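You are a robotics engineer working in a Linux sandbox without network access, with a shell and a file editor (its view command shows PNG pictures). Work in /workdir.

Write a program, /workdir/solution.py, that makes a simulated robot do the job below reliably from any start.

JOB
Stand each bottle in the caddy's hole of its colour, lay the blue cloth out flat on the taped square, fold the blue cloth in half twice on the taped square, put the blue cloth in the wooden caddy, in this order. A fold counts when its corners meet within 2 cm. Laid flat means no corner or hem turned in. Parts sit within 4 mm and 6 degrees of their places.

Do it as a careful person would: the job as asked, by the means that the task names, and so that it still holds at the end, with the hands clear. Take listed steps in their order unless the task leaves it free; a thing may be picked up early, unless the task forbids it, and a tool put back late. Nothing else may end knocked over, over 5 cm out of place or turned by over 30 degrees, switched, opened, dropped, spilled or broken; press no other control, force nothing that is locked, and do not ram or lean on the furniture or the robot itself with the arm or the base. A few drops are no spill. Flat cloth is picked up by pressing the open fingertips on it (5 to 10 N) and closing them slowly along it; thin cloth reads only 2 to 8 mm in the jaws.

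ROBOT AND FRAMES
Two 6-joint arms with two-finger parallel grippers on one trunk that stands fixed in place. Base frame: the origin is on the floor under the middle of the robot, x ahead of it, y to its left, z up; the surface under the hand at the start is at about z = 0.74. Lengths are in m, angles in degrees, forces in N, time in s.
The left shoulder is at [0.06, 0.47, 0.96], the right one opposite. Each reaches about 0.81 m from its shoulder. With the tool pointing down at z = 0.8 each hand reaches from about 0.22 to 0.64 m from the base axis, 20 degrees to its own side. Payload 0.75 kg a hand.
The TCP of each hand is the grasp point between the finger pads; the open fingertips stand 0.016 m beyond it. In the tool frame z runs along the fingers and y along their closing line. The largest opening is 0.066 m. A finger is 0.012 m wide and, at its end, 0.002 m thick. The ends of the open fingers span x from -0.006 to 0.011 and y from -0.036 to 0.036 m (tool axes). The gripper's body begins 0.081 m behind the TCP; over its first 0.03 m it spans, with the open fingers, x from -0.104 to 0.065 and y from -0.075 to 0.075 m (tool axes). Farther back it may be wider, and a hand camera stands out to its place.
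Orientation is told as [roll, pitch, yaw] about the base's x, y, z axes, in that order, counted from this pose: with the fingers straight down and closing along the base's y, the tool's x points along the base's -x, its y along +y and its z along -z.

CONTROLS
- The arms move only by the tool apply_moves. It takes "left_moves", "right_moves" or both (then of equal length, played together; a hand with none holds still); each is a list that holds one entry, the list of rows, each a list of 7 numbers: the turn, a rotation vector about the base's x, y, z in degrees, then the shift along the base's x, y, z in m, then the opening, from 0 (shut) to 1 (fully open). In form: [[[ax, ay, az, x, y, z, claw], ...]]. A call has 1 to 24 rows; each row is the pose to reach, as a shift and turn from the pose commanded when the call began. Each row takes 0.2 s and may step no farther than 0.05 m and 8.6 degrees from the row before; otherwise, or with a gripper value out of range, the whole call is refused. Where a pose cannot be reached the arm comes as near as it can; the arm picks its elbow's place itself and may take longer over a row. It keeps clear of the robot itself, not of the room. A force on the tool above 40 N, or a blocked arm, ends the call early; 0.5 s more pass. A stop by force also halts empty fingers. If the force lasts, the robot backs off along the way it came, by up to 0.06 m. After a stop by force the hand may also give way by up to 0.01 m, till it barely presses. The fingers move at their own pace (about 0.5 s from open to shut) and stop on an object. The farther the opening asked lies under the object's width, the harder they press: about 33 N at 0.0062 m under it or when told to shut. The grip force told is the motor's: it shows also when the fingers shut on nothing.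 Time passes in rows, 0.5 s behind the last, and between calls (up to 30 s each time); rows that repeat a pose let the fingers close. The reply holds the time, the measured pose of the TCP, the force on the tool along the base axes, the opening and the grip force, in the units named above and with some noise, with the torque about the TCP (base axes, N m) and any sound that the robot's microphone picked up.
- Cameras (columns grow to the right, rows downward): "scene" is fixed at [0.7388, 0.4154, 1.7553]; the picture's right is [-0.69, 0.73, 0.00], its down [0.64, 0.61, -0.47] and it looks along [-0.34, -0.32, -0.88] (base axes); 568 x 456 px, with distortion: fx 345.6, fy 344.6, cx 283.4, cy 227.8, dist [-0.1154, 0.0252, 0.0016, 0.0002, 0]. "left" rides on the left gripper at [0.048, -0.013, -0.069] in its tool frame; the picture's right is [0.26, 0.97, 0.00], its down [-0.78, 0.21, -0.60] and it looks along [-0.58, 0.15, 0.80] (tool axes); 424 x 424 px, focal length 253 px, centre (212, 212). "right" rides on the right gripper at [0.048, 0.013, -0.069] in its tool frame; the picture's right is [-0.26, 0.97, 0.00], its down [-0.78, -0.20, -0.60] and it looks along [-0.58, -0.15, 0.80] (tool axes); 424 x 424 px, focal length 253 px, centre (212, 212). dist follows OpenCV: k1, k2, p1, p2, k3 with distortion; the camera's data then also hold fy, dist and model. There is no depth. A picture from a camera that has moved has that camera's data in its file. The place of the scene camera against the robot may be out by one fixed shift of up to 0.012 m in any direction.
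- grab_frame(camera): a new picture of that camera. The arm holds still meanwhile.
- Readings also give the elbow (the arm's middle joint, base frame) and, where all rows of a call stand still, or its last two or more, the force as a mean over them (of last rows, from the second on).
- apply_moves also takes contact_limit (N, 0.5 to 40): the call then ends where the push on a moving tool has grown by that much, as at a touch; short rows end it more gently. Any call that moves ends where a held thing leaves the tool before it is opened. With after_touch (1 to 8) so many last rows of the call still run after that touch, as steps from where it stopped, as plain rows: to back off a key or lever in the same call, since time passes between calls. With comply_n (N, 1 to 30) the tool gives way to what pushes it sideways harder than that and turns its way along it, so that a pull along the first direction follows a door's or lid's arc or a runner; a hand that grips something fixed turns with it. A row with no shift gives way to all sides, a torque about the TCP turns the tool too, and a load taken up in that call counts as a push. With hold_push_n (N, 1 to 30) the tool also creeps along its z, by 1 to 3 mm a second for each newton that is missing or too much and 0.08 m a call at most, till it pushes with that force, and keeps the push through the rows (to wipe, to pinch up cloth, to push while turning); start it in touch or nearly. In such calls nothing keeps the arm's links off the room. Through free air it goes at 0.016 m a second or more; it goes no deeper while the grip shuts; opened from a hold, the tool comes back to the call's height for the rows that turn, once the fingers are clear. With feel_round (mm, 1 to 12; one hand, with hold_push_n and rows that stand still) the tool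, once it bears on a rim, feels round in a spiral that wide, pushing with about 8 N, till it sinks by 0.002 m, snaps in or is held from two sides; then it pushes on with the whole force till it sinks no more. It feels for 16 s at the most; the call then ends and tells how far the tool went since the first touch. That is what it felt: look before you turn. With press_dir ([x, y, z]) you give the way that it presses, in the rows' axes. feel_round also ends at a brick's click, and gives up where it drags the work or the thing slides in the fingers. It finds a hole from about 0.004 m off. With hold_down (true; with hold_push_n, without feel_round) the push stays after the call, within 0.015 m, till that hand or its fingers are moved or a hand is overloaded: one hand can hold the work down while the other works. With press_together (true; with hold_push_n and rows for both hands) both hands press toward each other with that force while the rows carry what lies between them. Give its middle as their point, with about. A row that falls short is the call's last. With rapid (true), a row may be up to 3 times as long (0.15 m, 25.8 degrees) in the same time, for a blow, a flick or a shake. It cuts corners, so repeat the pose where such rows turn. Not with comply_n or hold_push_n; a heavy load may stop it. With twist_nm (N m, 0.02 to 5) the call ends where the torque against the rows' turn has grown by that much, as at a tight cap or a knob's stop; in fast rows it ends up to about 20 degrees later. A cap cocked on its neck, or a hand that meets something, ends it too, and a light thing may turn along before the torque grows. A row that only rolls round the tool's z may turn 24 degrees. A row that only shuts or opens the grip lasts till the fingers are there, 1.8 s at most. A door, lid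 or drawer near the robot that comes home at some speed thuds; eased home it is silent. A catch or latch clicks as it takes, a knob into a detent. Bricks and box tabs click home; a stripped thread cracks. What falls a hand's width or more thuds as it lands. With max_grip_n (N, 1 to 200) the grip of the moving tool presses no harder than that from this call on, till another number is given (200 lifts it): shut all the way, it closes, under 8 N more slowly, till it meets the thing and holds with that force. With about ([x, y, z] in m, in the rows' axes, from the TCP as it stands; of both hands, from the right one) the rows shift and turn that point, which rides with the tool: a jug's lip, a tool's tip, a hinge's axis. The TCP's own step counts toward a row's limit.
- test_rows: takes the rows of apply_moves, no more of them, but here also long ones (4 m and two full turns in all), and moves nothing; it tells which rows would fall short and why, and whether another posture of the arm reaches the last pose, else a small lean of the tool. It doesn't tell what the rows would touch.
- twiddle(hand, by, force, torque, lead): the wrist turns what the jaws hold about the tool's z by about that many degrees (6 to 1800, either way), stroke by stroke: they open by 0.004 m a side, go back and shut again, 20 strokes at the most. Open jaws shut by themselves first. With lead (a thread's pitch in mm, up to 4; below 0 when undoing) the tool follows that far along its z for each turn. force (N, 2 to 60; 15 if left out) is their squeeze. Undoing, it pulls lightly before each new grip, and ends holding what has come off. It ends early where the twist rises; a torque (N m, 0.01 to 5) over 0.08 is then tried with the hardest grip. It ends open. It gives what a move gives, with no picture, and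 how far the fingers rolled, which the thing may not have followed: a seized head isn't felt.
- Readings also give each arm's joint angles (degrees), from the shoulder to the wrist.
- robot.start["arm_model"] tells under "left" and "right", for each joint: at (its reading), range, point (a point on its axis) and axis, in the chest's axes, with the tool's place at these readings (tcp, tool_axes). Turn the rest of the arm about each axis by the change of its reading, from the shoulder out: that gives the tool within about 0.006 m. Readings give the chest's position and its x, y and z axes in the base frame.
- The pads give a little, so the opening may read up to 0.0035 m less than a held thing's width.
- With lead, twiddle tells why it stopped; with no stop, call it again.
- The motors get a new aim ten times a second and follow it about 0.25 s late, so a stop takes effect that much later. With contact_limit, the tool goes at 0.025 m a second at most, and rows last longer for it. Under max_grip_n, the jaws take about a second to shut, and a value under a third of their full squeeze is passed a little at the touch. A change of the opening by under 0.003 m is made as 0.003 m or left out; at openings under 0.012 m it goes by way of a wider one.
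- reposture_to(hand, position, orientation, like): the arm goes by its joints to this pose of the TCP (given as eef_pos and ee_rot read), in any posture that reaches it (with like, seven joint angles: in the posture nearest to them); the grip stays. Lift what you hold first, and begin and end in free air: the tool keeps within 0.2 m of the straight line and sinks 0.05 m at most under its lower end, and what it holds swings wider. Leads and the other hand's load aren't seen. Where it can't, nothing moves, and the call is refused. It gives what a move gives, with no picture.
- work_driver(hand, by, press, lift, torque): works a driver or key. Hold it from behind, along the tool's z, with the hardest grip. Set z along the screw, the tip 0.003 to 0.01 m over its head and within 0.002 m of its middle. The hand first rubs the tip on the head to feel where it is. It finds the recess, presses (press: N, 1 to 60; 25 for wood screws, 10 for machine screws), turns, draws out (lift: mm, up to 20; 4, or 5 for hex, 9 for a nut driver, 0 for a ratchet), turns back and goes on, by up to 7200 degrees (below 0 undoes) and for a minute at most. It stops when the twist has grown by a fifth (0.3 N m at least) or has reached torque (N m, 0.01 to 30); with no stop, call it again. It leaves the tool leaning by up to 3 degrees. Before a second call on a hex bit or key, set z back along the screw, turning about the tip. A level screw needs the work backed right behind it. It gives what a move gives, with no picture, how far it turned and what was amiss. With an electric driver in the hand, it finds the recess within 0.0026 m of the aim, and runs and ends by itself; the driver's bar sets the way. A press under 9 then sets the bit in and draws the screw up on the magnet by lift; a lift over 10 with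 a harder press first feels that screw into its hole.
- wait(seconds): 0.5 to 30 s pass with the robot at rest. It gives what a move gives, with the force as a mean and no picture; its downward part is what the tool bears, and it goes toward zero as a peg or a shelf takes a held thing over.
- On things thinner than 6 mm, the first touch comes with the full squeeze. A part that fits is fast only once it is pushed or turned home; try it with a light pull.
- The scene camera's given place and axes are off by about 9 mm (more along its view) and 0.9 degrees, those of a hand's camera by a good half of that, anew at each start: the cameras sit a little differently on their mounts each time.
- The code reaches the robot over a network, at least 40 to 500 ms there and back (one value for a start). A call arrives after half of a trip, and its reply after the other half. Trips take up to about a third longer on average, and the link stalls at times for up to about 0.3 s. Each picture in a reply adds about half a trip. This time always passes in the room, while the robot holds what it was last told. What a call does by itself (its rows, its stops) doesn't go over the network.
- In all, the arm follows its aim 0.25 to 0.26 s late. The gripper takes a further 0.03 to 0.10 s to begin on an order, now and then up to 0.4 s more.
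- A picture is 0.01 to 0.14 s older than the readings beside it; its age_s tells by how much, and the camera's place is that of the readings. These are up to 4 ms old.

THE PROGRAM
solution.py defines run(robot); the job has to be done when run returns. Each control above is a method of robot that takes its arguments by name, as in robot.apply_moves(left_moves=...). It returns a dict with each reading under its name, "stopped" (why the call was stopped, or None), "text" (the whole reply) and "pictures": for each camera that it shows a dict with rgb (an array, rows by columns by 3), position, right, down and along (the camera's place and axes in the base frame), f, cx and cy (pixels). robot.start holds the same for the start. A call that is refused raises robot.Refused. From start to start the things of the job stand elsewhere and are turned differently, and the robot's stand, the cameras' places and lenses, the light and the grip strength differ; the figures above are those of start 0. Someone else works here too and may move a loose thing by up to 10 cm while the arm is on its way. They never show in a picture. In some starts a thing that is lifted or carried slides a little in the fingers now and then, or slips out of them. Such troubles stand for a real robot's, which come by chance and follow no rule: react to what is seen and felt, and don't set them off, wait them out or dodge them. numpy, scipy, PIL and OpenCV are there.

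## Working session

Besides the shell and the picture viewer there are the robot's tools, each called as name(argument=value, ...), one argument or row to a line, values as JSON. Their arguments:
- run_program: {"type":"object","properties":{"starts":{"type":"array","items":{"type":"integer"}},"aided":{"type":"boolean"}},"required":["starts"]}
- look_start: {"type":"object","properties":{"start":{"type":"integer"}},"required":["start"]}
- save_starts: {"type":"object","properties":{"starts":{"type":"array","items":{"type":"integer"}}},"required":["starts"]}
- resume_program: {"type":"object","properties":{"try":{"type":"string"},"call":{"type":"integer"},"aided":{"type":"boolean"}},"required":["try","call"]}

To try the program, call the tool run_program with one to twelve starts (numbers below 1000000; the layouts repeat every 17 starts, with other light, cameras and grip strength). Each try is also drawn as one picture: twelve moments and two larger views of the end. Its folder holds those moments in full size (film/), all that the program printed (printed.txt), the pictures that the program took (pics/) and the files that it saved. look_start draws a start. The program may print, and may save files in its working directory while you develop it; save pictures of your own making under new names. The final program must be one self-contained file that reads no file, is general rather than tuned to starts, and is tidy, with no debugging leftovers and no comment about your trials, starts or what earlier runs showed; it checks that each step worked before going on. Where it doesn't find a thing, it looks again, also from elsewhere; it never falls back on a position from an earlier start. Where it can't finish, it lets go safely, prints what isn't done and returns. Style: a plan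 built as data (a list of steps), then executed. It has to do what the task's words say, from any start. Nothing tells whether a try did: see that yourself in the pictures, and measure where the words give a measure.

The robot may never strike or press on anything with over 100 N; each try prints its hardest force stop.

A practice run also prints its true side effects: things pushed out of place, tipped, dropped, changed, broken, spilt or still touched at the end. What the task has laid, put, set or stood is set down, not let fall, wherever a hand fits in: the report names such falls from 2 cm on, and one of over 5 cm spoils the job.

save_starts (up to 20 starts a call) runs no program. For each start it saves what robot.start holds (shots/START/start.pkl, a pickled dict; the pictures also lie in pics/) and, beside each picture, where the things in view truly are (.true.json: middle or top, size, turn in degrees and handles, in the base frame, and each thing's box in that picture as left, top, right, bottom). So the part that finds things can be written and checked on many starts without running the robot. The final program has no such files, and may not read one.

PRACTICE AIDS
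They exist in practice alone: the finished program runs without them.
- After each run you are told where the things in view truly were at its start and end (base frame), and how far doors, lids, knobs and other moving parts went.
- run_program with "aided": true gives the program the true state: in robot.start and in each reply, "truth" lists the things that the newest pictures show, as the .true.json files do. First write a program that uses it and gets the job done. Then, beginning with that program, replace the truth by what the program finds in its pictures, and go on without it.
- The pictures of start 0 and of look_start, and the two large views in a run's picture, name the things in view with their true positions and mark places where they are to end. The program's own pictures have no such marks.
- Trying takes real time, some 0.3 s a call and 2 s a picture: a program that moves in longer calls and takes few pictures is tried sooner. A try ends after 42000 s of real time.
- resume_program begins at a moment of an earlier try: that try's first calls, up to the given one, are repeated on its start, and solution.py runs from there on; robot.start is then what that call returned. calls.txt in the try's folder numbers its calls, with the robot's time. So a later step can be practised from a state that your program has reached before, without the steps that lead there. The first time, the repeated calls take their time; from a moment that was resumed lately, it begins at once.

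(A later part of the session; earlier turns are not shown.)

run_program(
  starts=[217,218,219,220,221,222,223,224,225,226,227,228],
  aided=false,
)

```text
start 217: the program ran to its end; ended at 443 s after 271 calls; force stops 0; side effects: none; picture: runs/058_start217/film.png
truly, at the start (base frame, m): white squeeze bottle middle [0.359, -0.512, 0.794], turned 157.0 degrees; violet squeeze bottle middle [0.267, -0.386, 0.794], turned 134.0 degrees; teal squeeze bottle middle [0.286, -0.487, 0.794], turned -68.0 degrees; black squeeze bottle middle [0.267, -0.251, 0.794], turned 152.0 degrees; blue cloth middle [0.598, 0.334, 0.755], its own corners [[0.63, 0.341, 0.741], [0.674, 0.286, 0.743], [0.562, 0.406, 0.765], [0.497, 0.418, 0.741]], 32% lying open; taped square top [0.432, 0.0, 0.74], turned -90.0 degrees; wooden caddy top [0.475, -0.35, 0.745], turned -90.0 degrees; wooden caddy middle [0.447, -0.35, 0.756], turned -90.0 degrees; yellow t-shirt middle [0.367, 0.338, 0.762], its own corners (two of the hem, then the upper outer ends) [[0.344, 0.389, 0.743], [0.373, 0.334, 0.742], [0.305, 0.306, 0.741], [0.482, 0.382, 0.741]], the middle of its top edge [0.402, 0.293, 0.742], 22% lying open
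truly, at the end (base frame, m): white squeeze bottle middle [0.364, -0.267, 0.799], turned -140.0 degrees; violet squeeze bottle middle [0.364, -0.323, 0.799], turned 157.0 degrees; teal squeeze bottle middle [0.365, -0.378, 0.799], turned -15.0 degrees; black squeeze bottle middle [0.364, -0.434, 0.799], turned 152.0 degrees; blue cloth middle [0.491, -0.345, 0.749], its own corners [[0.545, -0.272, 0.746], [0.539, -0.275, 0.749], [0.541, -0.278, 0.758], [0.55, -0.283, 0.746]], 27% lying open; taped square top [0.432, 0.0, 0.74], turned -90.0 degrees; wooden caddy top [0.475, -0.35, 0.745], turned -90.0 degrees; canvas post middle [0.342, 0.506, 0.766], turned 180.0 degrees; yellow t-shirt middle [0.367, 0.338, 0.762], its own corners (two of the hem, then the upper outer ends) [[0.344, 0.389, 0.743], [0.373, 0.334, 0.742], [0.305, 0.306, 0.741], [0.482, 0.382, 0.741]], the middle of its top edge [0.402, 0.293, 0.742], 22% lying open; canvas post middle [0.392, 0.506, 0.766], turned 180.0 degrees; steel ball middle [0.342, 0.554, 0.76], turned 180.0 degrees; canvas post middle [0.442, 0.506, 0.766], turned 180.0 degrees; steel ball middle [0.392, 0.554, 0.76], turned 180.0 degrees; wooden caddy middle [0.447, -0.35, 0.756], turned -90.0 degrees; steel ball middle [0.442, 0.554, 0.76], turned 180.0 degrees; canvas post middle [0.492, 0.506, 0.766], turned 180.0 degrees
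stand each bottle in its hole: the white bottle may have been moved
All steps are done.

start 218: the program ran to its end; ended at 36 s after 38 calls; force stops 0; side effects: none; picture: runs/058_start218/film.png
truly, at the start (base frame, m): white squeeze bottle middle [0.286, -0.322, 0.794], turned 165.0 degrees; violet squeeze bottle middle [0.288, -0.26, 0.794], turned -25.0 degrees; teal squeeze bottle middle [0.261, -0.401, 0.794], turned -76.0 degrees; black squeeze bottle middle [0.409, -0.543, 0.794], turned -70.0 degrees; blue cloth middle [0.635, 0.33, 0.752], its own corners [[0.654, 0.331, 0.741], [0.69, 0.265, 0.741], [0.663, 0.388, 0.743], [0.557, 0.447, 0.741]], 32% lying open; taped square top [0.432, 0.0, 0.74], turned -90.0 degrees; wooden caddy top [0.475, -0.35, 0.745], turned -90.0 degrees; wooden caddy middle [0.447, -0.35, 0.756], turned -90.0 degrees; folded yellow t-shirt middle [0.755, -0.113, 0.771], turned -89.0 degrees; folded yellow t-shirt middle [0.753, -0.11, 0.75], turned -91.0 degrees; yellow t-shirt middle [0.367, 0.338, 0.762], its own corners (two of the hem, then the upper outer ends) [[0.344, 0.389, 0.743], [0.373, 0.334, 0.742], [0.305, 0.306, 0.741], [0.482, 0.382, 0.741]], the middle of its top edge [0.402, 0.293, 0.742], 22% lying open
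truly, at the end (base frame, m): white squeeze bottle middle [0.286, -0.322, 0.794], turned 165.0 degrees; violet squeeze bottle middle [0.288, -0.26, 0.794], turned -25.0 degrees; teal squeeze bottle middle [0.261, -0.401, 0.794], turned -76.0 degrees; black squeeze bottle middle [0.409, -0.543, 0.794], turned -70.0 degrees; blue cloth middle [0.635, 0.33, 0.752], its own corners [[0.654, 0.331, 0.741], [0.69, 0.265, 0.741], [0.663, 0.388, 0.743], [0.557, 0.447, 0.741]], 32% lying open; taped square top [0.432, 0.0, 0.74], turned -90.0 degrees; wooden caddy top [0.475, -0.35, 0.745], turned -90.0 degrees; canvas post middle [0.342, 0.506, 0.766], turned 180.0 degrees; yellow t-shirt middle [0.367, 0.338, 0.762], its own corners (two of the hem, then the upper outer ends) [[0.344, 0.389, 0.743], [0.373, 0.334, 0.742], [0.305, 0.306, 0.741], [0.482, 0.382, 0.741]], the middle of its top edge [0.402, 0.293, 0.742], 22% lying open; canvas post middle [0.392, 0.506, 0.766], turned 180.0 degrees; steel ball middle [0.342, 0.554, 0.76], turned 180.0 degrees; canvas post middle [0.442, 0.506, 0.766], turned 180.0 degrees; wooden caddy middle [0.447, -0.35, 0.756], turned -90.0 degrees; steel ball middle [0.392, 0.554, 0.76], turned -180.0 degrees; steel ball middle [0.442, 0.554, 0.76], turned -180.0 degrees; canvas post middle [0.492, 0.506, 0.766], turned 180.0 degrees
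Not done: find the taped square; stand each bottle in its hole; lay the cloth flat on the square; fold the cloth in half; fold the cloth in half again; put the cloth in the caddy; take the hands clear

start 219: the program ran to its end; ended at 721 s after 388 calls; force stops 0; side effects: none; picture: runs/058_start219/film.png
truly, at the start (base frame, m): white squeeze bottle middle [0.272, -0.4, 0.794], turned -113.0 degrees; violet squeeze bottle middle [0.293, -0.238, 0.794], turned -23.0 degrees; teal squeeze bottle middle [0.356, -0.541, 0.794], turned 86.0 degrees; black squeeze bottle middle [0.291, -0.303, 0.794], turned 178.0 degrees; blue cloth middle [0.6, 0.326, 0.761], its own corners [[0.62, 0.335, 0.741], [0.66, 0.24, 0.766], [0.644, 0.33, 0.785], [0.509, 0.393, 0.741]], 25% lying open; taped square top [0.432, 0.0, 0.74], turned -90.0 degrees; wooden caddy top [0.475, -0.35, 0.745], turned -90.0 degrees; wooden caddy middle [0.447, -0.35, 0.756], turned -90.0 degrees; yellow t-shirt middle [0.367, 0.338, 0.762], its own corners (two of the hem, then the upper outer ends) [[0.344, 0.389, 0.743], [0.373, 0.334, 0.742], [0.305, 0.306, 0.741], [0.482, 0.382, 0.741]], the middle of its top edge [0.402, 0.293, 0.742], 22% lying open
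truly, at the end (base frame, m): white squeeze bottle middle [0.366, -0.266, 0.799], turned -68.0 degrees; violet squeeze bottle middle [0.364, -0.322, 0.799], turned 98.0 degrees; teal squeeze bottle middle [0.365, -0.379, 0.799], turned 147.0 degrees; black squeeze bottle middle [0.365, -0.435, 0.799], turned -171.0 degrees; blue cloth middle [0.492, -0.341, 0.749], its own corners [[0.548, -0.274, 0.746], [0.54, -0.271, 0.759], [0.539, -0.267, 0.752], [0.542, -0.268, 0.752]], 27% lying open; taped square top [0.432, 0.0, 0.74], turned -90.0 degrees; wooden caddy top [0.475, -0.35, 0.745], turned -90.0 degrees; canvas post middle [0.342, 0.506, 0.766], turned 180.0 degrees; yellow t-shirt middle [0.367, 0.338, 0.762], its own corners (two of the hem, then the upper outer ends) [[0.344, 0.389, 0.743], [0.373, 0.334, 0.742], [0.305, 0.306, 0.741], [0.482, 0.382, 0.741]], the middle of its top edge [0.402, 0.293, 0.742], 22% lying open; canvas post middle [0.392, 0.506, 0.766], turned 180.0 degrees; steel ball middle [0.342, 0.554, 0.76], turned 180.0 degrees; canvas post middle [0.442, 0.506, 0.766], turned 180.0 degrees; steel ball middle [0.392, 0.554, 0.76], turned -180.0 degrees; wooden caddy middle [0.447, -0.35, 0.756], turned -90.0 degrees; steel ball middle [0.442, 0.554, 0.76], turned -180.0 degrees; canvas post middle [0.492, 0.506, 0.766], turned 180.0 degrees
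stand each bottle in its hole: the white bottle may have been moved
All steps are done.

start 220: the program ran to its end; ended at 439 s after 282 calls; force stops 0; side effects: none; picture: runs/058_start220/film.png
truly, at the start (base frame, m): white squeeze bottle middle [0.263, -0.338, 0.794], turned 164.0 degrees; violet squeeze bottle middle [0.272, -0.231, 0.794], turned 156.0 degrees; teal squeeze bottle middle [0.461, -0.555, 0.794], turned -145.0 degrees; black squeeze bottle middle [0.326, -0.573, 0.794], turned -173.0 degrees; blue cloth middle [0.585, 0.318, 0.761], its own corners [[0.619, 0.326, 0.741], [0.665, 0.276, 0.747], [0.589, 0.283, 0.793], [0.481, 0.377, 0.741]], 28% lying open; taped square top [0.432, 0.0, 0.74], turned -90.0 degrees; wooden caddy top [0.475, -0.35, 0.745], turned -90.0 degrees; wooden caddy middle [0.447, -0.35, 0.756], turned -90.0 degrees; yellow t-shirt middle [0.367, 0.338, 0.762], its own corners (two of the hem, then the upper outer ends) [[0.344, 0.389, 0.743], [0.373, 0.334, 0.742], [0.305, 0.306, 0.741], [0.482, 0.382, 0.742]], the middle of its top edge [0.402, 0.293, 0.742], 22% lying open
truly, at the end (base frame, m): white squeeze bottle middle [0.364, -0.266, 0.799], turned -175.0 degrees; violet squeeze bottle middle [0.366, -0.322, 0.799], turned 151.0 degrees; teal squeeze bottle middle [0.365, -0.379, 0.799], turned -86.0 degrees; black squeeze bottle middle [0.364, -0.433, 0.799], turned -104.0 degrees; blue cloth middle [0.495, -0.344, 0.749], its own corners [[0.551, -0.274, 0.749], [0.55, -0.272, 0.75], [0.55, -0.279, 0.752], [0.553, -0.282, 0.746]], 27% lying open; taped square top [0.432, 0.0, 0.74], turned -90.0 degrees; wooden caddy top [0.475, -0.35, 0.745], turned -90.0 degrees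; canvas post middle [0.342, 0.506, 0.766], turned 180.0 degrees; yellow t-shirt middle [0.367, 0.338, 0.762], its own corners (two of the hem, then the upper outer ends) [[0.344, 0.389, 0.743], [0.373, 0.334, 0.742], [0.305, 0.306, 0.741], [0.482, 0.382, 0.741]], the middle of its top edge [0.402, 0.293, 0.742], 22% lying open; canvas post middle [0.392, 0.506, 0.766], turned 180.0 degrees; canvas post middle [0.442, 0.506, 0.766], turned 180.0 degrees; steel ball middle [0.392, 0.554, 0.76], turned -180.0 degrees; wooden caddy middle [0.447, -0.35, 0.756], turned -90.0 degrees; steel ball middle [0.442, 0.554, 0.76], turned -180.0 degrees; canvas post middle [0.492, 0.506, 0.766], turned 180.0 degrees; parts board middle [0.442, 0.53, 0.746], turned -90.0 degrees
All steps are done.

start 221: the program ran to its end; ended at 1770 s after 1064 calls; force stops 0; side effects: none; picture: runs/058_start221/film.png
truly, at the start (base frame, m): white squeeze bottle middle [0.373, -0.534, 0.794], turned 179.0 degrees; violet squeeze bottle middle [0.285, -0.23, 0.794], turned 158.0 degrees; teal squeeze bottle middle [0.278, -0.46, 0.794], turned 123.0 degrees; black squeeze bottle middle [0.276, -0.34, 0.794], turned 120.0 degrees; blue cloth middle [0.598, 0.306, 0.754], its own corners [[0.626, 0.316, 0.741], [0.674, 0.26, 0.743], [0.549, 0.377, 0.774], [0.543, 0.421, 0.741]], 31% lying open; taped square top [0.432, 0.0, 0.74], turned -90.0 degrees; wooden caddy top [0.475, -0.35, 0.745], turned -90.0 degrees; wooden caddy middle [0.447, -0.35, 0.756], turned -90.0 degrees; yellow t-shirt middle [0.367, 0.338, 0.762], its own corners (two of the hem, then the upper outer ends) [[0.344, 0.389, 0.743], [0.373, 0.334, 0.742], [0.305, 0.306, 0.741], [0.482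, 0.382, 0.741]], the middle of its top edge [0.402, 0.293, 0.742], 22% lying open
truly, at the end (base frame, m): white squeeze bottle middle [0.364, -0.266, 0.799], turned -116.0 degrees; violet squeeze bottle middle [0.366, -0.322, 0.799], turned 157.0 degrees; teal squeeze bottle middle [0.365, -0.377, 0.799], turned 167.0 degrees; black squeeze bottle middle [0.366, -0.434, 0.799], turned 134.0 degrees; blue cloth middle [0.492, -0.342, 0.749], its own corners [[0.544, -0.269, 0.751], [0.54, -0.268, 0.754], [0.543, -0.272, 0.76], [0.548, -0.28, 0.75]], 27% lying open; taped square top [0.432, 0.0, 0.74], turned -90.0 degrees; wooden caddy top [0.475, -0.35, 0.745], turned -90.0 degrees; canvas post middle [0.342, 0.506, 0.766], turned 180.0 degrees; yellow t-shirt middle [0.367, 0.338, 0.762], its own corners (two of the hem, then the upper outer ends) [[0.344, 0.389, 0.743], [0.373, 0.334, 0.742], [0.305, 0.306, 0.741], [0.482, 0.382, 0.741]], the middle of its top edge [0.402, 0.293, 0.742], 22% lying open; wooden caddy middle [0.447, -0.35, 0.756], turned -90.0 degrees; canvas post middle [0.492, 0.506, 0.766], turned 180.0 degrees; parts board middle [0.442, 0.53, 0.746], turned -90.0 degrees; steel ball middle [0.492, 0.554, 0.76], turned -180.0 degrees; hand knob middle [0.544, 0.506, 0.76], turned -180.0 degrees; steel ball middle [0.542, 0.554, 0.76], turned -180.0 degrees
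lay the cloth flat on the square: the fingers have not caught the cloth
lay the cloth flat on the square: the fingers have not caught the cloth
fold the cloth in half again: the fingers have not caught the cloth
fold the cloth in half again: the fingers have not caught both hems
All steps are done.

start 222: the program ran to its end; ended at 1317 s after 603 calls; force stops 0; side effects: none; picture: runs/058_start222/film.png
truly, at the start (base frame, m): white squeeze bottle middle [0.284, -0.398, 0.794], turned 175.0 degrees; violet squeeze bottle middle [0.278, -0.226, 0.794], turned -119.0 degrees; teal squeeze bottle middle [0.374, -0.544, 0.794], turned -143.0 degrees; black squeeze bottle middle [0.291, -0.319, 0.794], turned 98.0 degrees; blue cloth middle [0.594, 0.363, 0.754], its own corners [[0.625, 0.37, 0.741], [0.676, 0.319, 0.746], [0.557, 0.425, 0.743], [0.476, 0.422, 0.747]], 30% lying open; taped square top [0.432, 0.0, 0.74], turned -90.0 degrees; wooden caddy top [0.475, -0.35, 0.745], turned -90.0 degrees; wooden caddy middle [0.447, -0.35, 0.756], turned -90.0 degrees; yellow t-shirt middle [0.367, 0.338, 0.762], its own corners (two of the hem, then the upper outer ends) [[0.344, 0.389, 0.743], [0.373, 0.334, 0.742], [0.305, 0.306, 0.741], [0.482, 0.382, 0.741]], the middle of its top edge [0.402, 0.293, 0.742], 22% lying open
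truly, at the end (base frame, m): white squeeze bottle middle [0.365, -0.267, 0.799], turned -149.0 degrees; violet squeeze bottle middle [0.365, -0.322, 0.799], turned -82.0 degrees; teal squeeze bottle middle [0.364, -0.378, 0.799], turned -84.0 degrees; black squeeze bottle middle [0.364, -0.433, 0.799], turned 132.0 degrees; blue cloth middle [0.492, -0.34, 0.749], its own corners [[0.546, -0.274, 0.746], [0.539, -0.27, 0.753], [0.54, -0.263, 0.751], [0.539, -0.267, 0.75]], 27% lying open; taped square top [0.432, 0.0, 0.74], turned -90.0 degrees; wooden caddy top [0.475, -0.35, 0.745], turned -90.0 degrees; canvas post middle [0.342, 0.506, 0.766], turned 180.0 degrees; yellow t-shirt middle [0.367, 0.338, 0.762], its own corners (two of the hem, then the upper outer ends) [[0.344, 0.389, 0.743], [0.373, 0.334, 0.742], [0.305, 0.306, 0.741], [0.482, 0.382, 0.742]], the middle of its top edge [0.402, 0.293, 0.742], 22% lying open; canvas post middle [0.392, 0.506, 0.766], turned 180.0 degrees; steel ball middle [0.342, 0.554, 0.76], turned 180.0 degrees; canvas post middle [0.442, 0.506, 0.766], turned 180.0 degrees; steel ball middle [0.392, 0.554, 0.76], turned 180.0 degrees; wooden caddy middle [0.447, -0.35, 0.756], turned -90.0 degrees; steel ball middle [0.442, 0.554, 0.76], turned 180.0 degrees; canvas post middle [0.492, 0.506, 0.766], turned 180.0 degrees
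stand each bottle in its hole: the white bottle may have been moved
lay the cloth flat on the square: the cloth is not in the fingers
All steps are done.

start 223: the program ran to its end; ended at 393 s after 257 calls; force stops 0; side effects: none; picture: runs/058_start223/film.png
truly, at the start (base frame, m): white squeeze bottle middle [0.273, -0.344, 0.794], turned -15.0 degrees; violet squeeze bottle middle [0.272, -0.252, 0.794], turned -152.0 degrees; teal squeeze bottle middle [0.26, -0.41, 0.794], turned 95.0 degrees; black squeeze bottle middle [0.329, -0.507, 0.794], turned 132.0 degrees; blue cloth middle [0.6, 0.335, 0.754], its own corners [[0.644, 0.372, 0.741], [0.694, 0.321, 0.748], [0.484, 0.256, 0.741], [0.487, 0.41, 0.743]], 42% lying open; taped square top [0.432, 0.0, 0.74], turned -90.0 degrees; wooden caddy top [0.475, -0.35, 0.745], turned -90.0 degrees; wooden caddy middle [0.447, -0.35, 0.756], turned -90.0 degrees; yellow t-shirt middle [0.367, 0.338, 0.762], its own corners (two of the hem, then the upper outer ends) [[0.344, 0.389, 0.743], [0.373, 0.334, 0.742], [0.305, 0.306, 0.741], [0.482, 0.382, 0.741]], the middle of its top edge [0.402, 0.293, 0.742], 22% lying open
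truly, at the end (base frame, m): white squeeze bottle middle [0.366, -0.266, 0.799], turned 48.0 degrees; violet squeeze bottle middle [0.365, -0.323, 0.799], turned -152.0 degrees; teal squeeze bottle middle [0.365, -0.379, 0.799], turned 128.0 degrees; black squeeze bottle middle [0.365, -0.434, 0.799], turned -174.0 degrees; blue cloth middle [0.491, -0.342, 0.749], its own corners [[0.538, -0.269, 0.752], [0.544, -0.276, 0.746], [0.543, -0.271, 0.748], [0.534, -0.266, 0.748]], 27% lying open; taped square top [0.432, 0.0, 0.74], turned -90.0 degrees; wooden caddy top [0.475, -0.35, 0.745], turned -90.0 degrees; canvas post middle [0.342, 0.506, 0.766], turned 180.0 degrees; yellow t-shirt middle [0.367, 0.338, 0.762], its own corners (two of the hem, then the upper outer ends) [[0.344, 0.389, 0.743], [0.373, 0.334, 0.742], [0.305, 0.306, 0.741], [0.482, 0.382, 0.741]], the middle of its top edge [0.402, 0.293, 0.742], 22% lying open; canvas post middle [0.392, 0.506, 0.766], turned 180.0 degrees; steel ball middle [0.342, 0.554, 0.76], turned 180.0 degrees; canvas post middle [0.442, 0.506, 0.766], turned 180.0 degrees; steel ball middle [0.392, 0.554, 0.76], turned 180.0 degrees; wooden caddy middle [0.447, -0.35, 0.756], turned -90.0 degrees; steel ball middle [0.442, 0.554, 0.76], turned 180.0 degrees; canvas post middle [0.492, 0.506, 0.766], turned 180.0 degrees
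All steps are done.

start 224: the program ran to its end; ended at 556 s after 345 calls; force stops 0; side effects: none; picture: runs/058_start224/film.png
truly, at the start (base frame, m): white squeeze bottle middle [0.279, -0.382, 0.794], turned -180.0 degrees; violet squeeze bottle middle [0.289, -0.243, 0.794], turned 179.0 degrees; teal squeeze bottle middle [0.269, -0.492, 0.794], turned 163.0 degrees; black squeeze bottle middle [0.28, -0.326, 0.794], turned 83.0 degrees; blue cloth middle [0.623, 0.334, 0.756], its own corners [[0.648, 0.353, 0.741], [0.702, 0.3, 0.742], [0.635, 0.268, 0.743], [0.522, 0.42, 0.741]], 35% lying open; taped square top [0.432, 0.0, 0.74], turned -90.0 degrees; wooden caddy top [0.475, -0.35, 0.745], turned -90.0 degrees; wooden caddy middle [0.447, -0.35, 0.756], turned -90.0 degrees; yellow t-shirt middle [0.367, 0.338, 0.762], its own corners (two of the hem, then the upper outer ends) [[0.344, 0.389, 0.743], [0.373, 0.334, 0.742], [0.305, 0.306, 0.741], [0.482, 0.382, 0.741]], the middle of its top edge [0.402, 0.293, 0.742], 22% lying open
truly, at the end (base frame, m): white squeeze bottle middle [0.365, -0.267, 0.799], turned -139.0 degrees; violet squeeze bottle middle [0.365, -0.322, 0.799], turned -121.0 degrees; teal squeeze bottle middle [0.365, -0.377, 0.799], turned -144.0 degrees; black squeeze bottle middle [0.366, -0.434, 0.799], turned 97.0 degrees; blue cloth middle [0.496, -0.344, 0.749], its own corners [[0.554, -0.28, 0.755], [0.556, -0.281, 0.746], [0.554, -0.275, 0.746], [0.554, -0.274, 0.75]], 26% lying open; taped square top [0.432, 0.0, 0.74], turned -90.0 degrees; wooden caddy top [0.476, -0.35, 0.745], turned -90.0 degrees; canvas post middle [0.342, 0.506, 0.766], turned 180.0 degrees; yellow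 t-shirt middle [0.367, 0.338, 0.762], its own corners (two of the hem, then the upper outer ends) [[0.344, 0.389, 0.743], [0.373, 0.334, 0.742], [0.305, 0.306, 0.741], [0.482, 0.382, 0.741]], the middle of its top edge [0.402, 0.293, 0.742], 22% lying open; canvas post middle [0.392, 0.506, 0.766], turned 180.0 degrees; steel ball middle [0.342, 0.554, 0.76], turned 180.0 degrees; canvas post middle [0.442, 0.506, 0.766], turned 180.0 degrees; steel ball middle [0.392, 0.554, 0.76], turned -180.0 degrees; wooden caddy middle [0.447, -0.35, 0.756], turned -90.0 degrees; steel ball middle [0.442, 0.554, 0.76], turned -180.0 degrees; canvas post middle [0.492, 0.506, 0.766], turned 180.0 degrees
stand each bottle in its hole: stopped in row 4 (right hand): the held thing left the tool; the commanded pose is now the measured one
lay the cloth flat on the square: the trailing cloth shows no tip to take
All steps are done.

start 225: the program ran to its end; ended at 3045 s after 1518 calls; force stops 0; side effects: none; picture: runs/058_start225/film.png
truly, at the start (base frame, m): white squeeze bottle middle [0.262, -0.423, 0.794], turned -178.0 degrees; violet squeeze bottle middle [0.267, -0.243, 0.794], turned -175.0 degrees; teal squeeze bottle middle [0.321, -0.581, 0.794], turned -15.0 degrees; black squeeze bottle middle [0.277, -0.345, 0.794], turned -172.0 degrees; blue cloth middle [0.567, 0.361, 0.757], its own corners [[0.593, 0.371, 0.741], [0.634, 0.263, 0.763], [0.587, 0.404, 0.767], [0.513, 0.47, 0.742]], 31% lying open; taped square top [0.432, 0.0, 0.74], turned -90.0 degrees; wooden caddy top [0.475, -0.35, 0.745], turned -90.0 degrees; wooden caddy middle [0.447, -0.35, 0.756], turned -90.0 degrees; yellow t-shirt middle [0.367, 0.338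, 0.762], its own corners (two of the hem, then the upper outer ends) [[0.344, 0.389, 0.743], [0.373, 0.334, 0.742], [0.305, 0.306, 0.741], [0.482, 0.382, 0.741]], the middle of its top edge [0.402, 0.293, 0.742], 22% lying open; folded yellow t-shirt middle [0.755, -0.113, 0.771], turned -89.0 degrees; folded yellow t-shirt middle [0.753, -0.11, 0.75], turned -91.0 degrees
truly, at the end (base frame, m): white squeeze bottle middle [0.365, -0.267, 0.799], turned -136.0 degrees; violet squeeze bottle middle [0.365, -0.323, 0.799], turned -167.0 degrees; teal squeeze bottle middle [0.364, -0.377, 0.799], turned 54.0 degrees; black squeeze bottle middle [0.364, -0.434, 0.799], turned -154.0 degrees; blue cloth middle [0.421, -0.005, 0.742], its own corners [[0.296, 0.132, 0.745], [0.31, -0.127, 0.754], [0.544, -0.14, 0.752], [0.528, 0.112, 0.741]], 97% lying open; taped square top [0.432, 0.0, 0.74], turned -90.0 degrees; wooden caddy top [0.475, -0.35, 0.745], turned -90.0 degrees; canvas post middle [0.342, 0.506, 0.766], turned 180.0 degrees; yellow t-shirt middle [0.367, 0.338, 0.762], its own corners (two of the hem, then the upper outer ends) [[0.344, 0.389, 0.743], [0.373, 0.334, 0.742], [0.305, 0.306, 0.741], [0.482, 0.382, 0.741]], the middle of its top edge [0.402, 0.293, 0.742], 22% lying open; canvas post middle [0.392, 0.506, 0.766], turned 180.0 degrees; steel ball middle [0.342, 0.554, 0.76], turned 180.0 degrees; canvas post middle [0.442, 0.506, 0.766], turned 180.0 degrees; wooden caddy middle [0.447, -0.35, 0.756], turned -90.0 degrees; steel ball middle [0.392, 0.554, 0.76], turned -180.0 degrees; steel ball middle [0.442, 0.554, 0.76], turned -180.0 degrees; canvas post middle [0.492, 0.506, 0.766], turned 180.0 degrees
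stand each bottle in its hole: the white bottle may have been moved
lay the cloth flat on the square: the cloth's edge is not where it was
lay the cloth flat on the square: the fingers have not caught the cloth
lay the cloth flat on the square: a pose is out of reach
lay the cloth flat on the square: the fingers have not caught the cloth
lay the cloth flat on the square: the cloth is not in the fingers
lay the cloth flat on the square: the cloth is not in the fingers
lay the cloth flat on the square: the cloth's edge is not where it was
lay the cloth flat on the square: the cloth's edge is not where it was
lay the cloth flat on the square: the cloth is not in the fingers
lay the cloth flat on the square: the cloth's edge is not where it was
Not done: lay the cloth flat on the square; fold the cloth in half; fold the cloth in half again; put the cloth in the caddy; take the hands clear

start 226: the program ran to its end; ended at 832 s after 468 calls; force stops 0; side effects: none; picture: runs/058_start226/film.png
truly, at the start (base frame, m): white squeeze bottle middle [0.276, -0.516, 0.794], turned -152.0 degrees; violet squeeze bottle middle [0.338, -0.51, 0.794], turned -76.0 degrees; teal squeeze bottle middle [0.28, -0.378, 0.794], turned -115.0 degrees; black squeeze bottle middle [0.271, -0.316, 0.794], turned 177.0 degrees; blue cloth middle [0.595, 0.331, 0.756], its own corners [[0.639, 0.333, 0.741], [0.644, 0.199, 0.741], [0.507, 0.393, 0.776], [0.527, 0.427, 0.741]], 39% lying open; taped square top [0.432, 0.0, 0.74], turned -90.0 degrees; wooden caddy top [0.475, -0.35, 0.745], turned -90.0 degrees; wooden caddy middle [0.447, -0.35, 0.756], turned -90.0 degrees; yellow t-shirt middle [0.367, 0.338, 0.762], its own corners (two of the hem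, then the upper outer ends) [[0.344, 0.389, 0.743], [0.373, 0.334, 0.742], [0.305, 0.306, 0.741], [0.482, 0.382, 0.741]], the middle of its top edge [0.402, 0.293, 0.742], 22% lying open; folded yellow t-shirt middle [0.755, -0.113, 0.771], turned -89.0 degrees
truly, at the end (base frame, m): white squeeze bottle middle [0.366, -0.265, 0.799], turned -86.0 degrees; violet squeeze bottle middle [0.365, -0.321, 0.799], turned -21.0 degrees; teal squeeze bottle middle [0.366, -0.377, 0.799], turned -92.0 degrees; black squeeze bottle middle [0.366, -0.434, 0.799], turned -173.0 degrees; blue cloth middle [0.494, -0.344, 0.749], its own corners [[0.549, -0.276, 0.76], [0.551, -0.28, 0.749], [0.548, -0.274, 0.751], [0.548, -0.271, 0.755]], 27% lying open; taped square top [0.432, 0.0, 0.74], turned -90.0 degrees; wooden caddy top [0.476, -0.35, 0.745], turned -90.0 degrees; canvas post middle [0.342, 0.506, 0.766], turned 180.0 degrees; yellow t-shirt middle [0.367, 0.338, 0.762], its own corners (two of the hem, then the upper outer ends) [[0.344, 0.389, 0.743], [0.373, 0.334, 0.742], [0.305, 0.306, 0.741], [0.482, 0.382, 0.741]], the middle of its top edge [0.402, 0.293, 0.742], 22% lying open; canvas post middle [0.392, 0.506, 0.766], turned 180.0 degrees; steel ball middle [0.342, 0.554, 0.76], turned 180.0 degrees; canvas post middle [0.442, 0.506, 0.766], turned 180.0 degrees; wooden caddy middle [0.447, -0.35, 0.756], turned -90.0 degrees; steel ball middle [0.392, 0.554, 0.76], turned -180.0 degrees; steel ball middle [0.442, 0.554, 0.76], turned -180.0 degrees; canvas post middle [0.492, 0.506, 0.766], turned 180.0 degrees
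All steps are done.

start 227: the program ran to its end; ended at 626 s after 303 calls; force stops 0; side effects: none; picture: runs/058_start227/film.png
truly, at the start (base frame, m): white squeeze bottle middle [0.298, -0.535, 0.794], turned 150.0 degrees; violet squeeze bottle middle [0.272, -0.218, 0.794], turned -29.0 degrees; teal squeeze bottle middle [0.29, -0.399, 0.794], turned -151.0 degrees; black squeeze bottle middle [0.271, -0.299, 0.794], turned -49.0 degrees; blue cloth middle [0.616, 0.323, 0.758], its own corners [[0.647, 0.342, 0.741], [0.705, 0.318, 0.743], [0.512, 0.32, 0.764], [0.514, 0.376, 0.741]], 28% lying open; taped square top [0.432, 0.0, 0.74], turned -90.0 degrees; wooden caddy top [0.475, -0.35, 0.745], turned -90.0 degrees; wooden caddy middle [0.447, -0.35, 0.756], turned -90.0 degrees; yellow t-shirt middle [0.367, 0.338, 0.762], its own corners (two of the hem, then the upper outer ends) [[0.344, 0.389, 0.743], [0.373, 0.334, 0.742], [0.305, 0.306, 0.741], [0.482, 0.382, 0.741]], the middle of its top edge [0.402, 0.293, 0.742], 22% lying open
truly, at the end (base frame, m): white squeeze bottle middle [0.365, -0.267, 0.799], turned -142.0 degrees; violet squeeze bottle middle [0.366, -0.323, 0.799], turned 18.0 degrees; teal squeeze bottle middle [0.366, -0.377, 0.799], turned -121.0 degrees; black squeeze bottle middle [0.364, -0.434, 0.799], turned -40.0 degrees; blue cloth middle [0.49, -0.348, 0.749], its own corners [[0.541, -0.275, 0.749], [0.539, -0.275, 0.757], [0.542, -0.279, 0.759], [0.546, -0.284, 0.746]], 27% lying open; taped square top [0.432, 0.0, 0.74], turned -90.0 degrees; wooden caddy top [0.475, -0.35, 0.745], turned -90.0 degrees; canvas post middle [0.342, 0.506, 0.766], turned 180.0 degrees; yellow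 t-shirt middle [0.367, 0.338, 0.762], its own corners (two of the hem, then the upper outer ends) [[0.344, 0.389, 0.743], [0.373, 0.334, 0.742], [0.305, 0.306, 0.741], [0.482, 0.382, 0.741]], the middle of its top edge [0.402, 0.293, 0.742], 22% lying open; canvas post middle [0.392, 0.506, 0.766], turned 180.0 degrees; steel ball middle [0.342, 0.554, 0.76], turned 180.0 degrees; canvas post middle [0.442, 0.506, 0.766], turned 180.0 degrees; steel ball middle [0.392, 0.554, 0.76], turned 180.0 degrees; wooden caddy middle [0.447, -0.35, 0.756], turned -90.0 degrees; steel ball middle [0.442, 0.554, 0.76], turned 180.0 degrees; canvas post middle [0.492, 0.506, 0.766], turned 180.0 degrees
All steps are done.

start 228: the program ran to its end; ended at 621 s after 356 calls; force stops 0; side effects: none; picture: runs/058_start228/film.png
truly, at the start (base frame, m): white squeeze bottle middle [0.281, -0.391, 0.794], turned -109.0 degrees; violet squeeze bottle middle [0.271, -0.213, 0.794], turned -37.0 degrees; teal squeeze bottle middle [0.373, -0.566, 0.794], turned 80.0 degrees; black squeeze bottle middle [0.283, -0.311, 0.794], turned 166.0 degrees; blue cloth middle [0.624, 0.342, 0.758], its own corners [[0.656, 0.337, 0.741], [0.698, 0.29, 0.743], [0.625, 0.294, 0.758], [0.539, 0.437, 0.741]], 28% lying open; taped square top [0.432, 0.0, 0.74], turned -90.0 degrees; wooden caddy top [0.475, -0.35, 0.745], turned -90.0 degrees; wooden caddy middle [0.447, -0.35, 0.756], turned -90.0 degrees; yellow t-shirt middle [0.367, 0.338, 0.762], its own corners (two of the hem, then the upper outer ends) [[0.344, 0.389, 0.743], [0.373, 0.334, 0.742], [0.305, 0.306, 0.741], [0.482, 0.382, 0.741]], the middle of its top edge [0.402, 0.293, 0.742], 22%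 lying open
truly, at the end (base frame, m): white squeeze bottle middle [0.365, -0.267, 0.799], turned -75.0 degrees; violet squeeze bottle middle [0.364, -0.322, 0.799], turned -42.0 degrees; teal squeeze bottle middle [0.366, -0.379, 0.799], turned 144.0 degrees; black squeeze bottle middle [0.364, -0.433, 0.799], turned 178.0 degrees; blue cloth middle [0.492, -0.342, 0.749], its own corners [[0.543, -0.274, 0.756], [0.549, -0.279, 0.746], [0.547, -0.271, 0.747], [0.541, -0.268, 0.752]], 27% lying open; taped square top [0.432, 0.0, 0.74], turned -90.0 degrees; wooden caddy top [0.475, -0.35, 0.745], turned -90.0 degrees; canvas post middle [0.342, 0.506, 0.766], turned 180.0 degrees; yellow t-shirt middle [0.367, 0.338, 0.762], its own corners (two of the hem, then the upper outer ends) [[0.344, 0.389, 0.743], [0.373, 0.334, 0.742], [0.305, 0.306, 0.741], [0.482, 0.382, 0.741]], the middle of its top edge [0.402, 0.293, 0.742], 22% lying open; canvas post middle [0.392, 0.506, 0.766], turned 180.0 degrees; steel ball middle [0.342, 0.554, 0.76], turned 180.0 degrees; canvas post middle [0.442, 0.506, 0.766], turned 180.0 degrees; steel ball middle [0.392, 0.554, 0.76], turned 180.0 degrees; wooden caddy middle [0.447, -0.35, 0.756], turned -90.0 degrees; steel ball middle [0.442, 0.554, 0.76], turned 180.0 degrees; canvas post middle [0.492, 0.506, 0.766], turned 180.0 degrees
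stand each bottle in its hole: the white bottle may have been moved
All steps are done.
```

```bash
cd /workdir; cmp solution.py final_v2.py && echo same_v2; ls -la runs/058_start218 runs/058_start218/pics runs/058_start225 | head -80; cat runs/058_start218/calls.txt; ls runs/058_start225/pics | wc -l
```

```text
same_v2
runs/058_start218:
total 1228
drwxr-xr-x   4 agent agent    4096 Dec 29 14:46 .
drwxr-xr-x 249 agent agent   12288 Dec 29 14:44 ..
-rw-r--r--   1 agent agent     790 Jan  1  1970 calls.txt
drwxr-xr-x   2 agent agent    4096 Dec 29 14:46 film
-rw-r--r--   1 agent agent 1109526 Jan  1  1970 film.png
drwxr-xr-x   2 agent agent    4096 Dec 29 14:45 pics
-rw-r--r--   1 agent agent     201 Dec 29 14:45 printed.txt
-rw-r--r--   1 agent agent  113887 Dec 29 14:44 solution.py

runs/058_start218/pics:
total 7600
drwxr-xr-x 2 agent agent   4096 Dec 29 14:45 .
drwxr-xr-x 4 agent agent   4096 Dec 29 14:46 ..
-rw-r--r-- 1 agent agent    196 Jan  1  1970 000_left.json
-rw-r--r-- 1 agent agent 268766 Jan  1  1970 000_left.png
-rw-r--r-- 1 agent agent    198 Jan  1  1970 000_right.json
-rw-r--r-- 1 agent agent 249212 Jan  1  1970 000_right.png
-rw-r--r-- 1 agent agent    274 Jan  1  1970 000_scene.json
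-rw-r--r-- 1 agent agent 405405 Jan  1  1970 000_scene.png
-rw-r--r-- 1 agent agent    196 Jan  1  1970 001_left.json
-rw-r--r-- 1 agent agent 268935 Jan  1  1970 001_left.png
-rw-r--r-- 1 agent agent    199 Jan  1  1970 002_right.json
-rw-r--r-- 1 agent agent 249736 Jan  1  1970 002_right.png
-rw-r--r-- 1 agent agent    274 Jan  1  1970 003_scene.json
-rw-r--r-- 1 agent agent 405388 Jan  1  1970 003_scene.png
-rw-r--r-- 1 agent agent    200 Jan  1  1970 005_left.json
-rw-r--r-- 1 agent agent 258582 Jan  1  1970 005_left.png
-rw-r--r-- 1 agent agent    198 Jan  1  1970 006_right.json
-rw-r--r-- 1 agent agent 276006 Jan  1  1970 006_right.png
-rw-r--r-- 1 agent agent    199 Jan  1  1970 009_left.json
-rw-r--r-- 1 agent agent 263905 Jan  1  1970 009_left.png
-rw-r--r-- 1 agent agent    200 Jan  1  1970 010_right.json
-rw-r--r-- 1 agent agent 270282 Jan  1  1970 010_right.png
-rw-r--r-- 1 agent agent    196 Jan  1  1970 012_left.json
-rw-r--r-- 1 agent agent 262096 Jan  1  1970 012_left.png
-rw-r--r-- 1 agent agent    199 Jan  1  1970 013_right.json
-rw-r--r-- 1 agent agent 242253 Jan  1  1970 013_right.png
-rw-r--r-- 1 agent agent    198 Jan  1  1970 016_left.json
-rw-r--r-- 1 agent agent 275588 Jan  1  1970 016_left.png
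-rw-r--r-- 1 agent agent    199 Jan  1  1970 017_right.json
-rw-r--r-- 1 agent agent 243445 Jan  1  1970 017_right.png
-rw-r--r-- 1 agent agent    200 Jan  1  1970 019_left.json
-rw-r--r-- 1 agent agent 258472 Jan  1  1970 019_left.png
-rw-r--r-- 1 agent agent    198 Jan  1  1970 020_right.json
-rw-r--r-- 1 agent agent 272172 Jan  1  1970 020_right.png
-rw-r--r-- 1 agent agent    200 Jan  1  1970 023_left.json
-rw-r--r-- 1 agent agent 263033 Jan  1  1970 023_left.png
-rw-r--r-- 1 agent agent    199 Jan  1  1970 024_right.json
-rw-r--r-- 1 agent agent 269600 Jan  1  1970 024_right.png
-rw-r--r-- 1 agent agent    198 Jan  1  1970 026_left.json
-rw-r--r-- 1 agent agent 262154 Jan  1  1970 026_left.png
-rw-r--r-- 1 agent agent    197 Jan  1  1970 027_right.json
-rw-r--r-- 1 agent agent 244650 Jan  1  1970 027_right.png
-rw-r--r-- 1 agent agent    200 Jan  1  1970 030_left.json
-rw-r--r-- 1 agent agent 274540 Jan  1  1970 030_left.png
-rw-r--r-- 1 agent agent    199 Jan  1  1970 031_right.json
-rw-r--r-- 1 agent agent 244351 Jan  1  1970 031_right.png
-rw-r--r-- 1 agent agent    193 Jan  1  1970 033_left.json
-rw-r--r-- 1 agent agent 258543 Jan  1  1970 033_left.png
-rw-r--r-- 1 agent agent    198 Jan  1  1970 034_right.json
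-rw-r--r-- 1 agent agent 274781 Jan  1  1970 034_right.png
-rw-r--r-- 1 agent agent    198 Jan  1  1970 037_left.json
-rw-r--r-- 1 agent agent 262892 Jan  1  1970 037_left.png
-rw-r--r-- 1 agent agent    199 Jan  1  1970 038_right.json
-rw-r--r-- 1 agent agent 271408 Jan  1  1970 038_right.png
-rw-r--r-- 1 agent agent    197 Jan  1  1970 040_left.json
-rw-r--r-- 1 agent agent 261256 Jan  1  1970 040_left.png
-rw-r--r-- 1 agent agent    193 Jan  1  1970 041_right.json
-rw-r--r-- 1 agent agent 244485 Jan  1  1970 041_right.png

runs/058_start225:
total 1268
drwxr-xr-x   4 agent agent    4096 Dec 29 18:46 .
drwxr-xr-x 249 agent agent   12288 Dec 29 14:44 ..
-rw-r--r--   1 agent agent   37405 Jan  1  1970 calls.txt
drwxr-xr-x   2 agent agent    4096 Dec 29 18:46 film
-rw-r--r--   1 agent agent 1077780 Jan  1  1970 film.png
drwxr-xr-x   2 agent agent   32768 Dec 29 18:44 pics
1 0.1 s grab_frame
2 0.3 s grab_frame
3 0.4 s grab_frame
4 4.0 s apply_moves
5 4.1 s grab_frame
6 4.3 s grab_frame
7 6.1 s apply_moves
8 6.2 s grab_frame
9 6.4 s grab_frame
10 9.3 s apply_moves
11 9.4 s grab_frame
12 9.7 s grab_frame
13 11.8 s apply_moves
14 11.9 s grab_frame
15 12.1 s grab_frame
16 15.0 s apply_moves
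17 15.1 s grab_frame
18 15.4 s grab_frame
19 17.1 s apply_moves
20 17.2 s grab_frame
21 17.4 s grab_frame
22 20.4 s apply_moves
23 20.4 s grab_frame
24 20.7 s grab_frame
25 22.8 s apply_moves
26 22.9 s grab_frame
27 23.1 s grab_frame
28 26.0 s apply_moves
29 26.1 s grab_frame
30 26.4 s grab_frame
31 28.3 s apply_moves
32 28.4 s grab_frame
33 28.6 s grab_frame
34 31.5 s apply_moves
35 31.6 s grab_frame
36 31.9 s grab_frame
37 34.0 s apply_moves
38 36.2 s apply_moves
718
```

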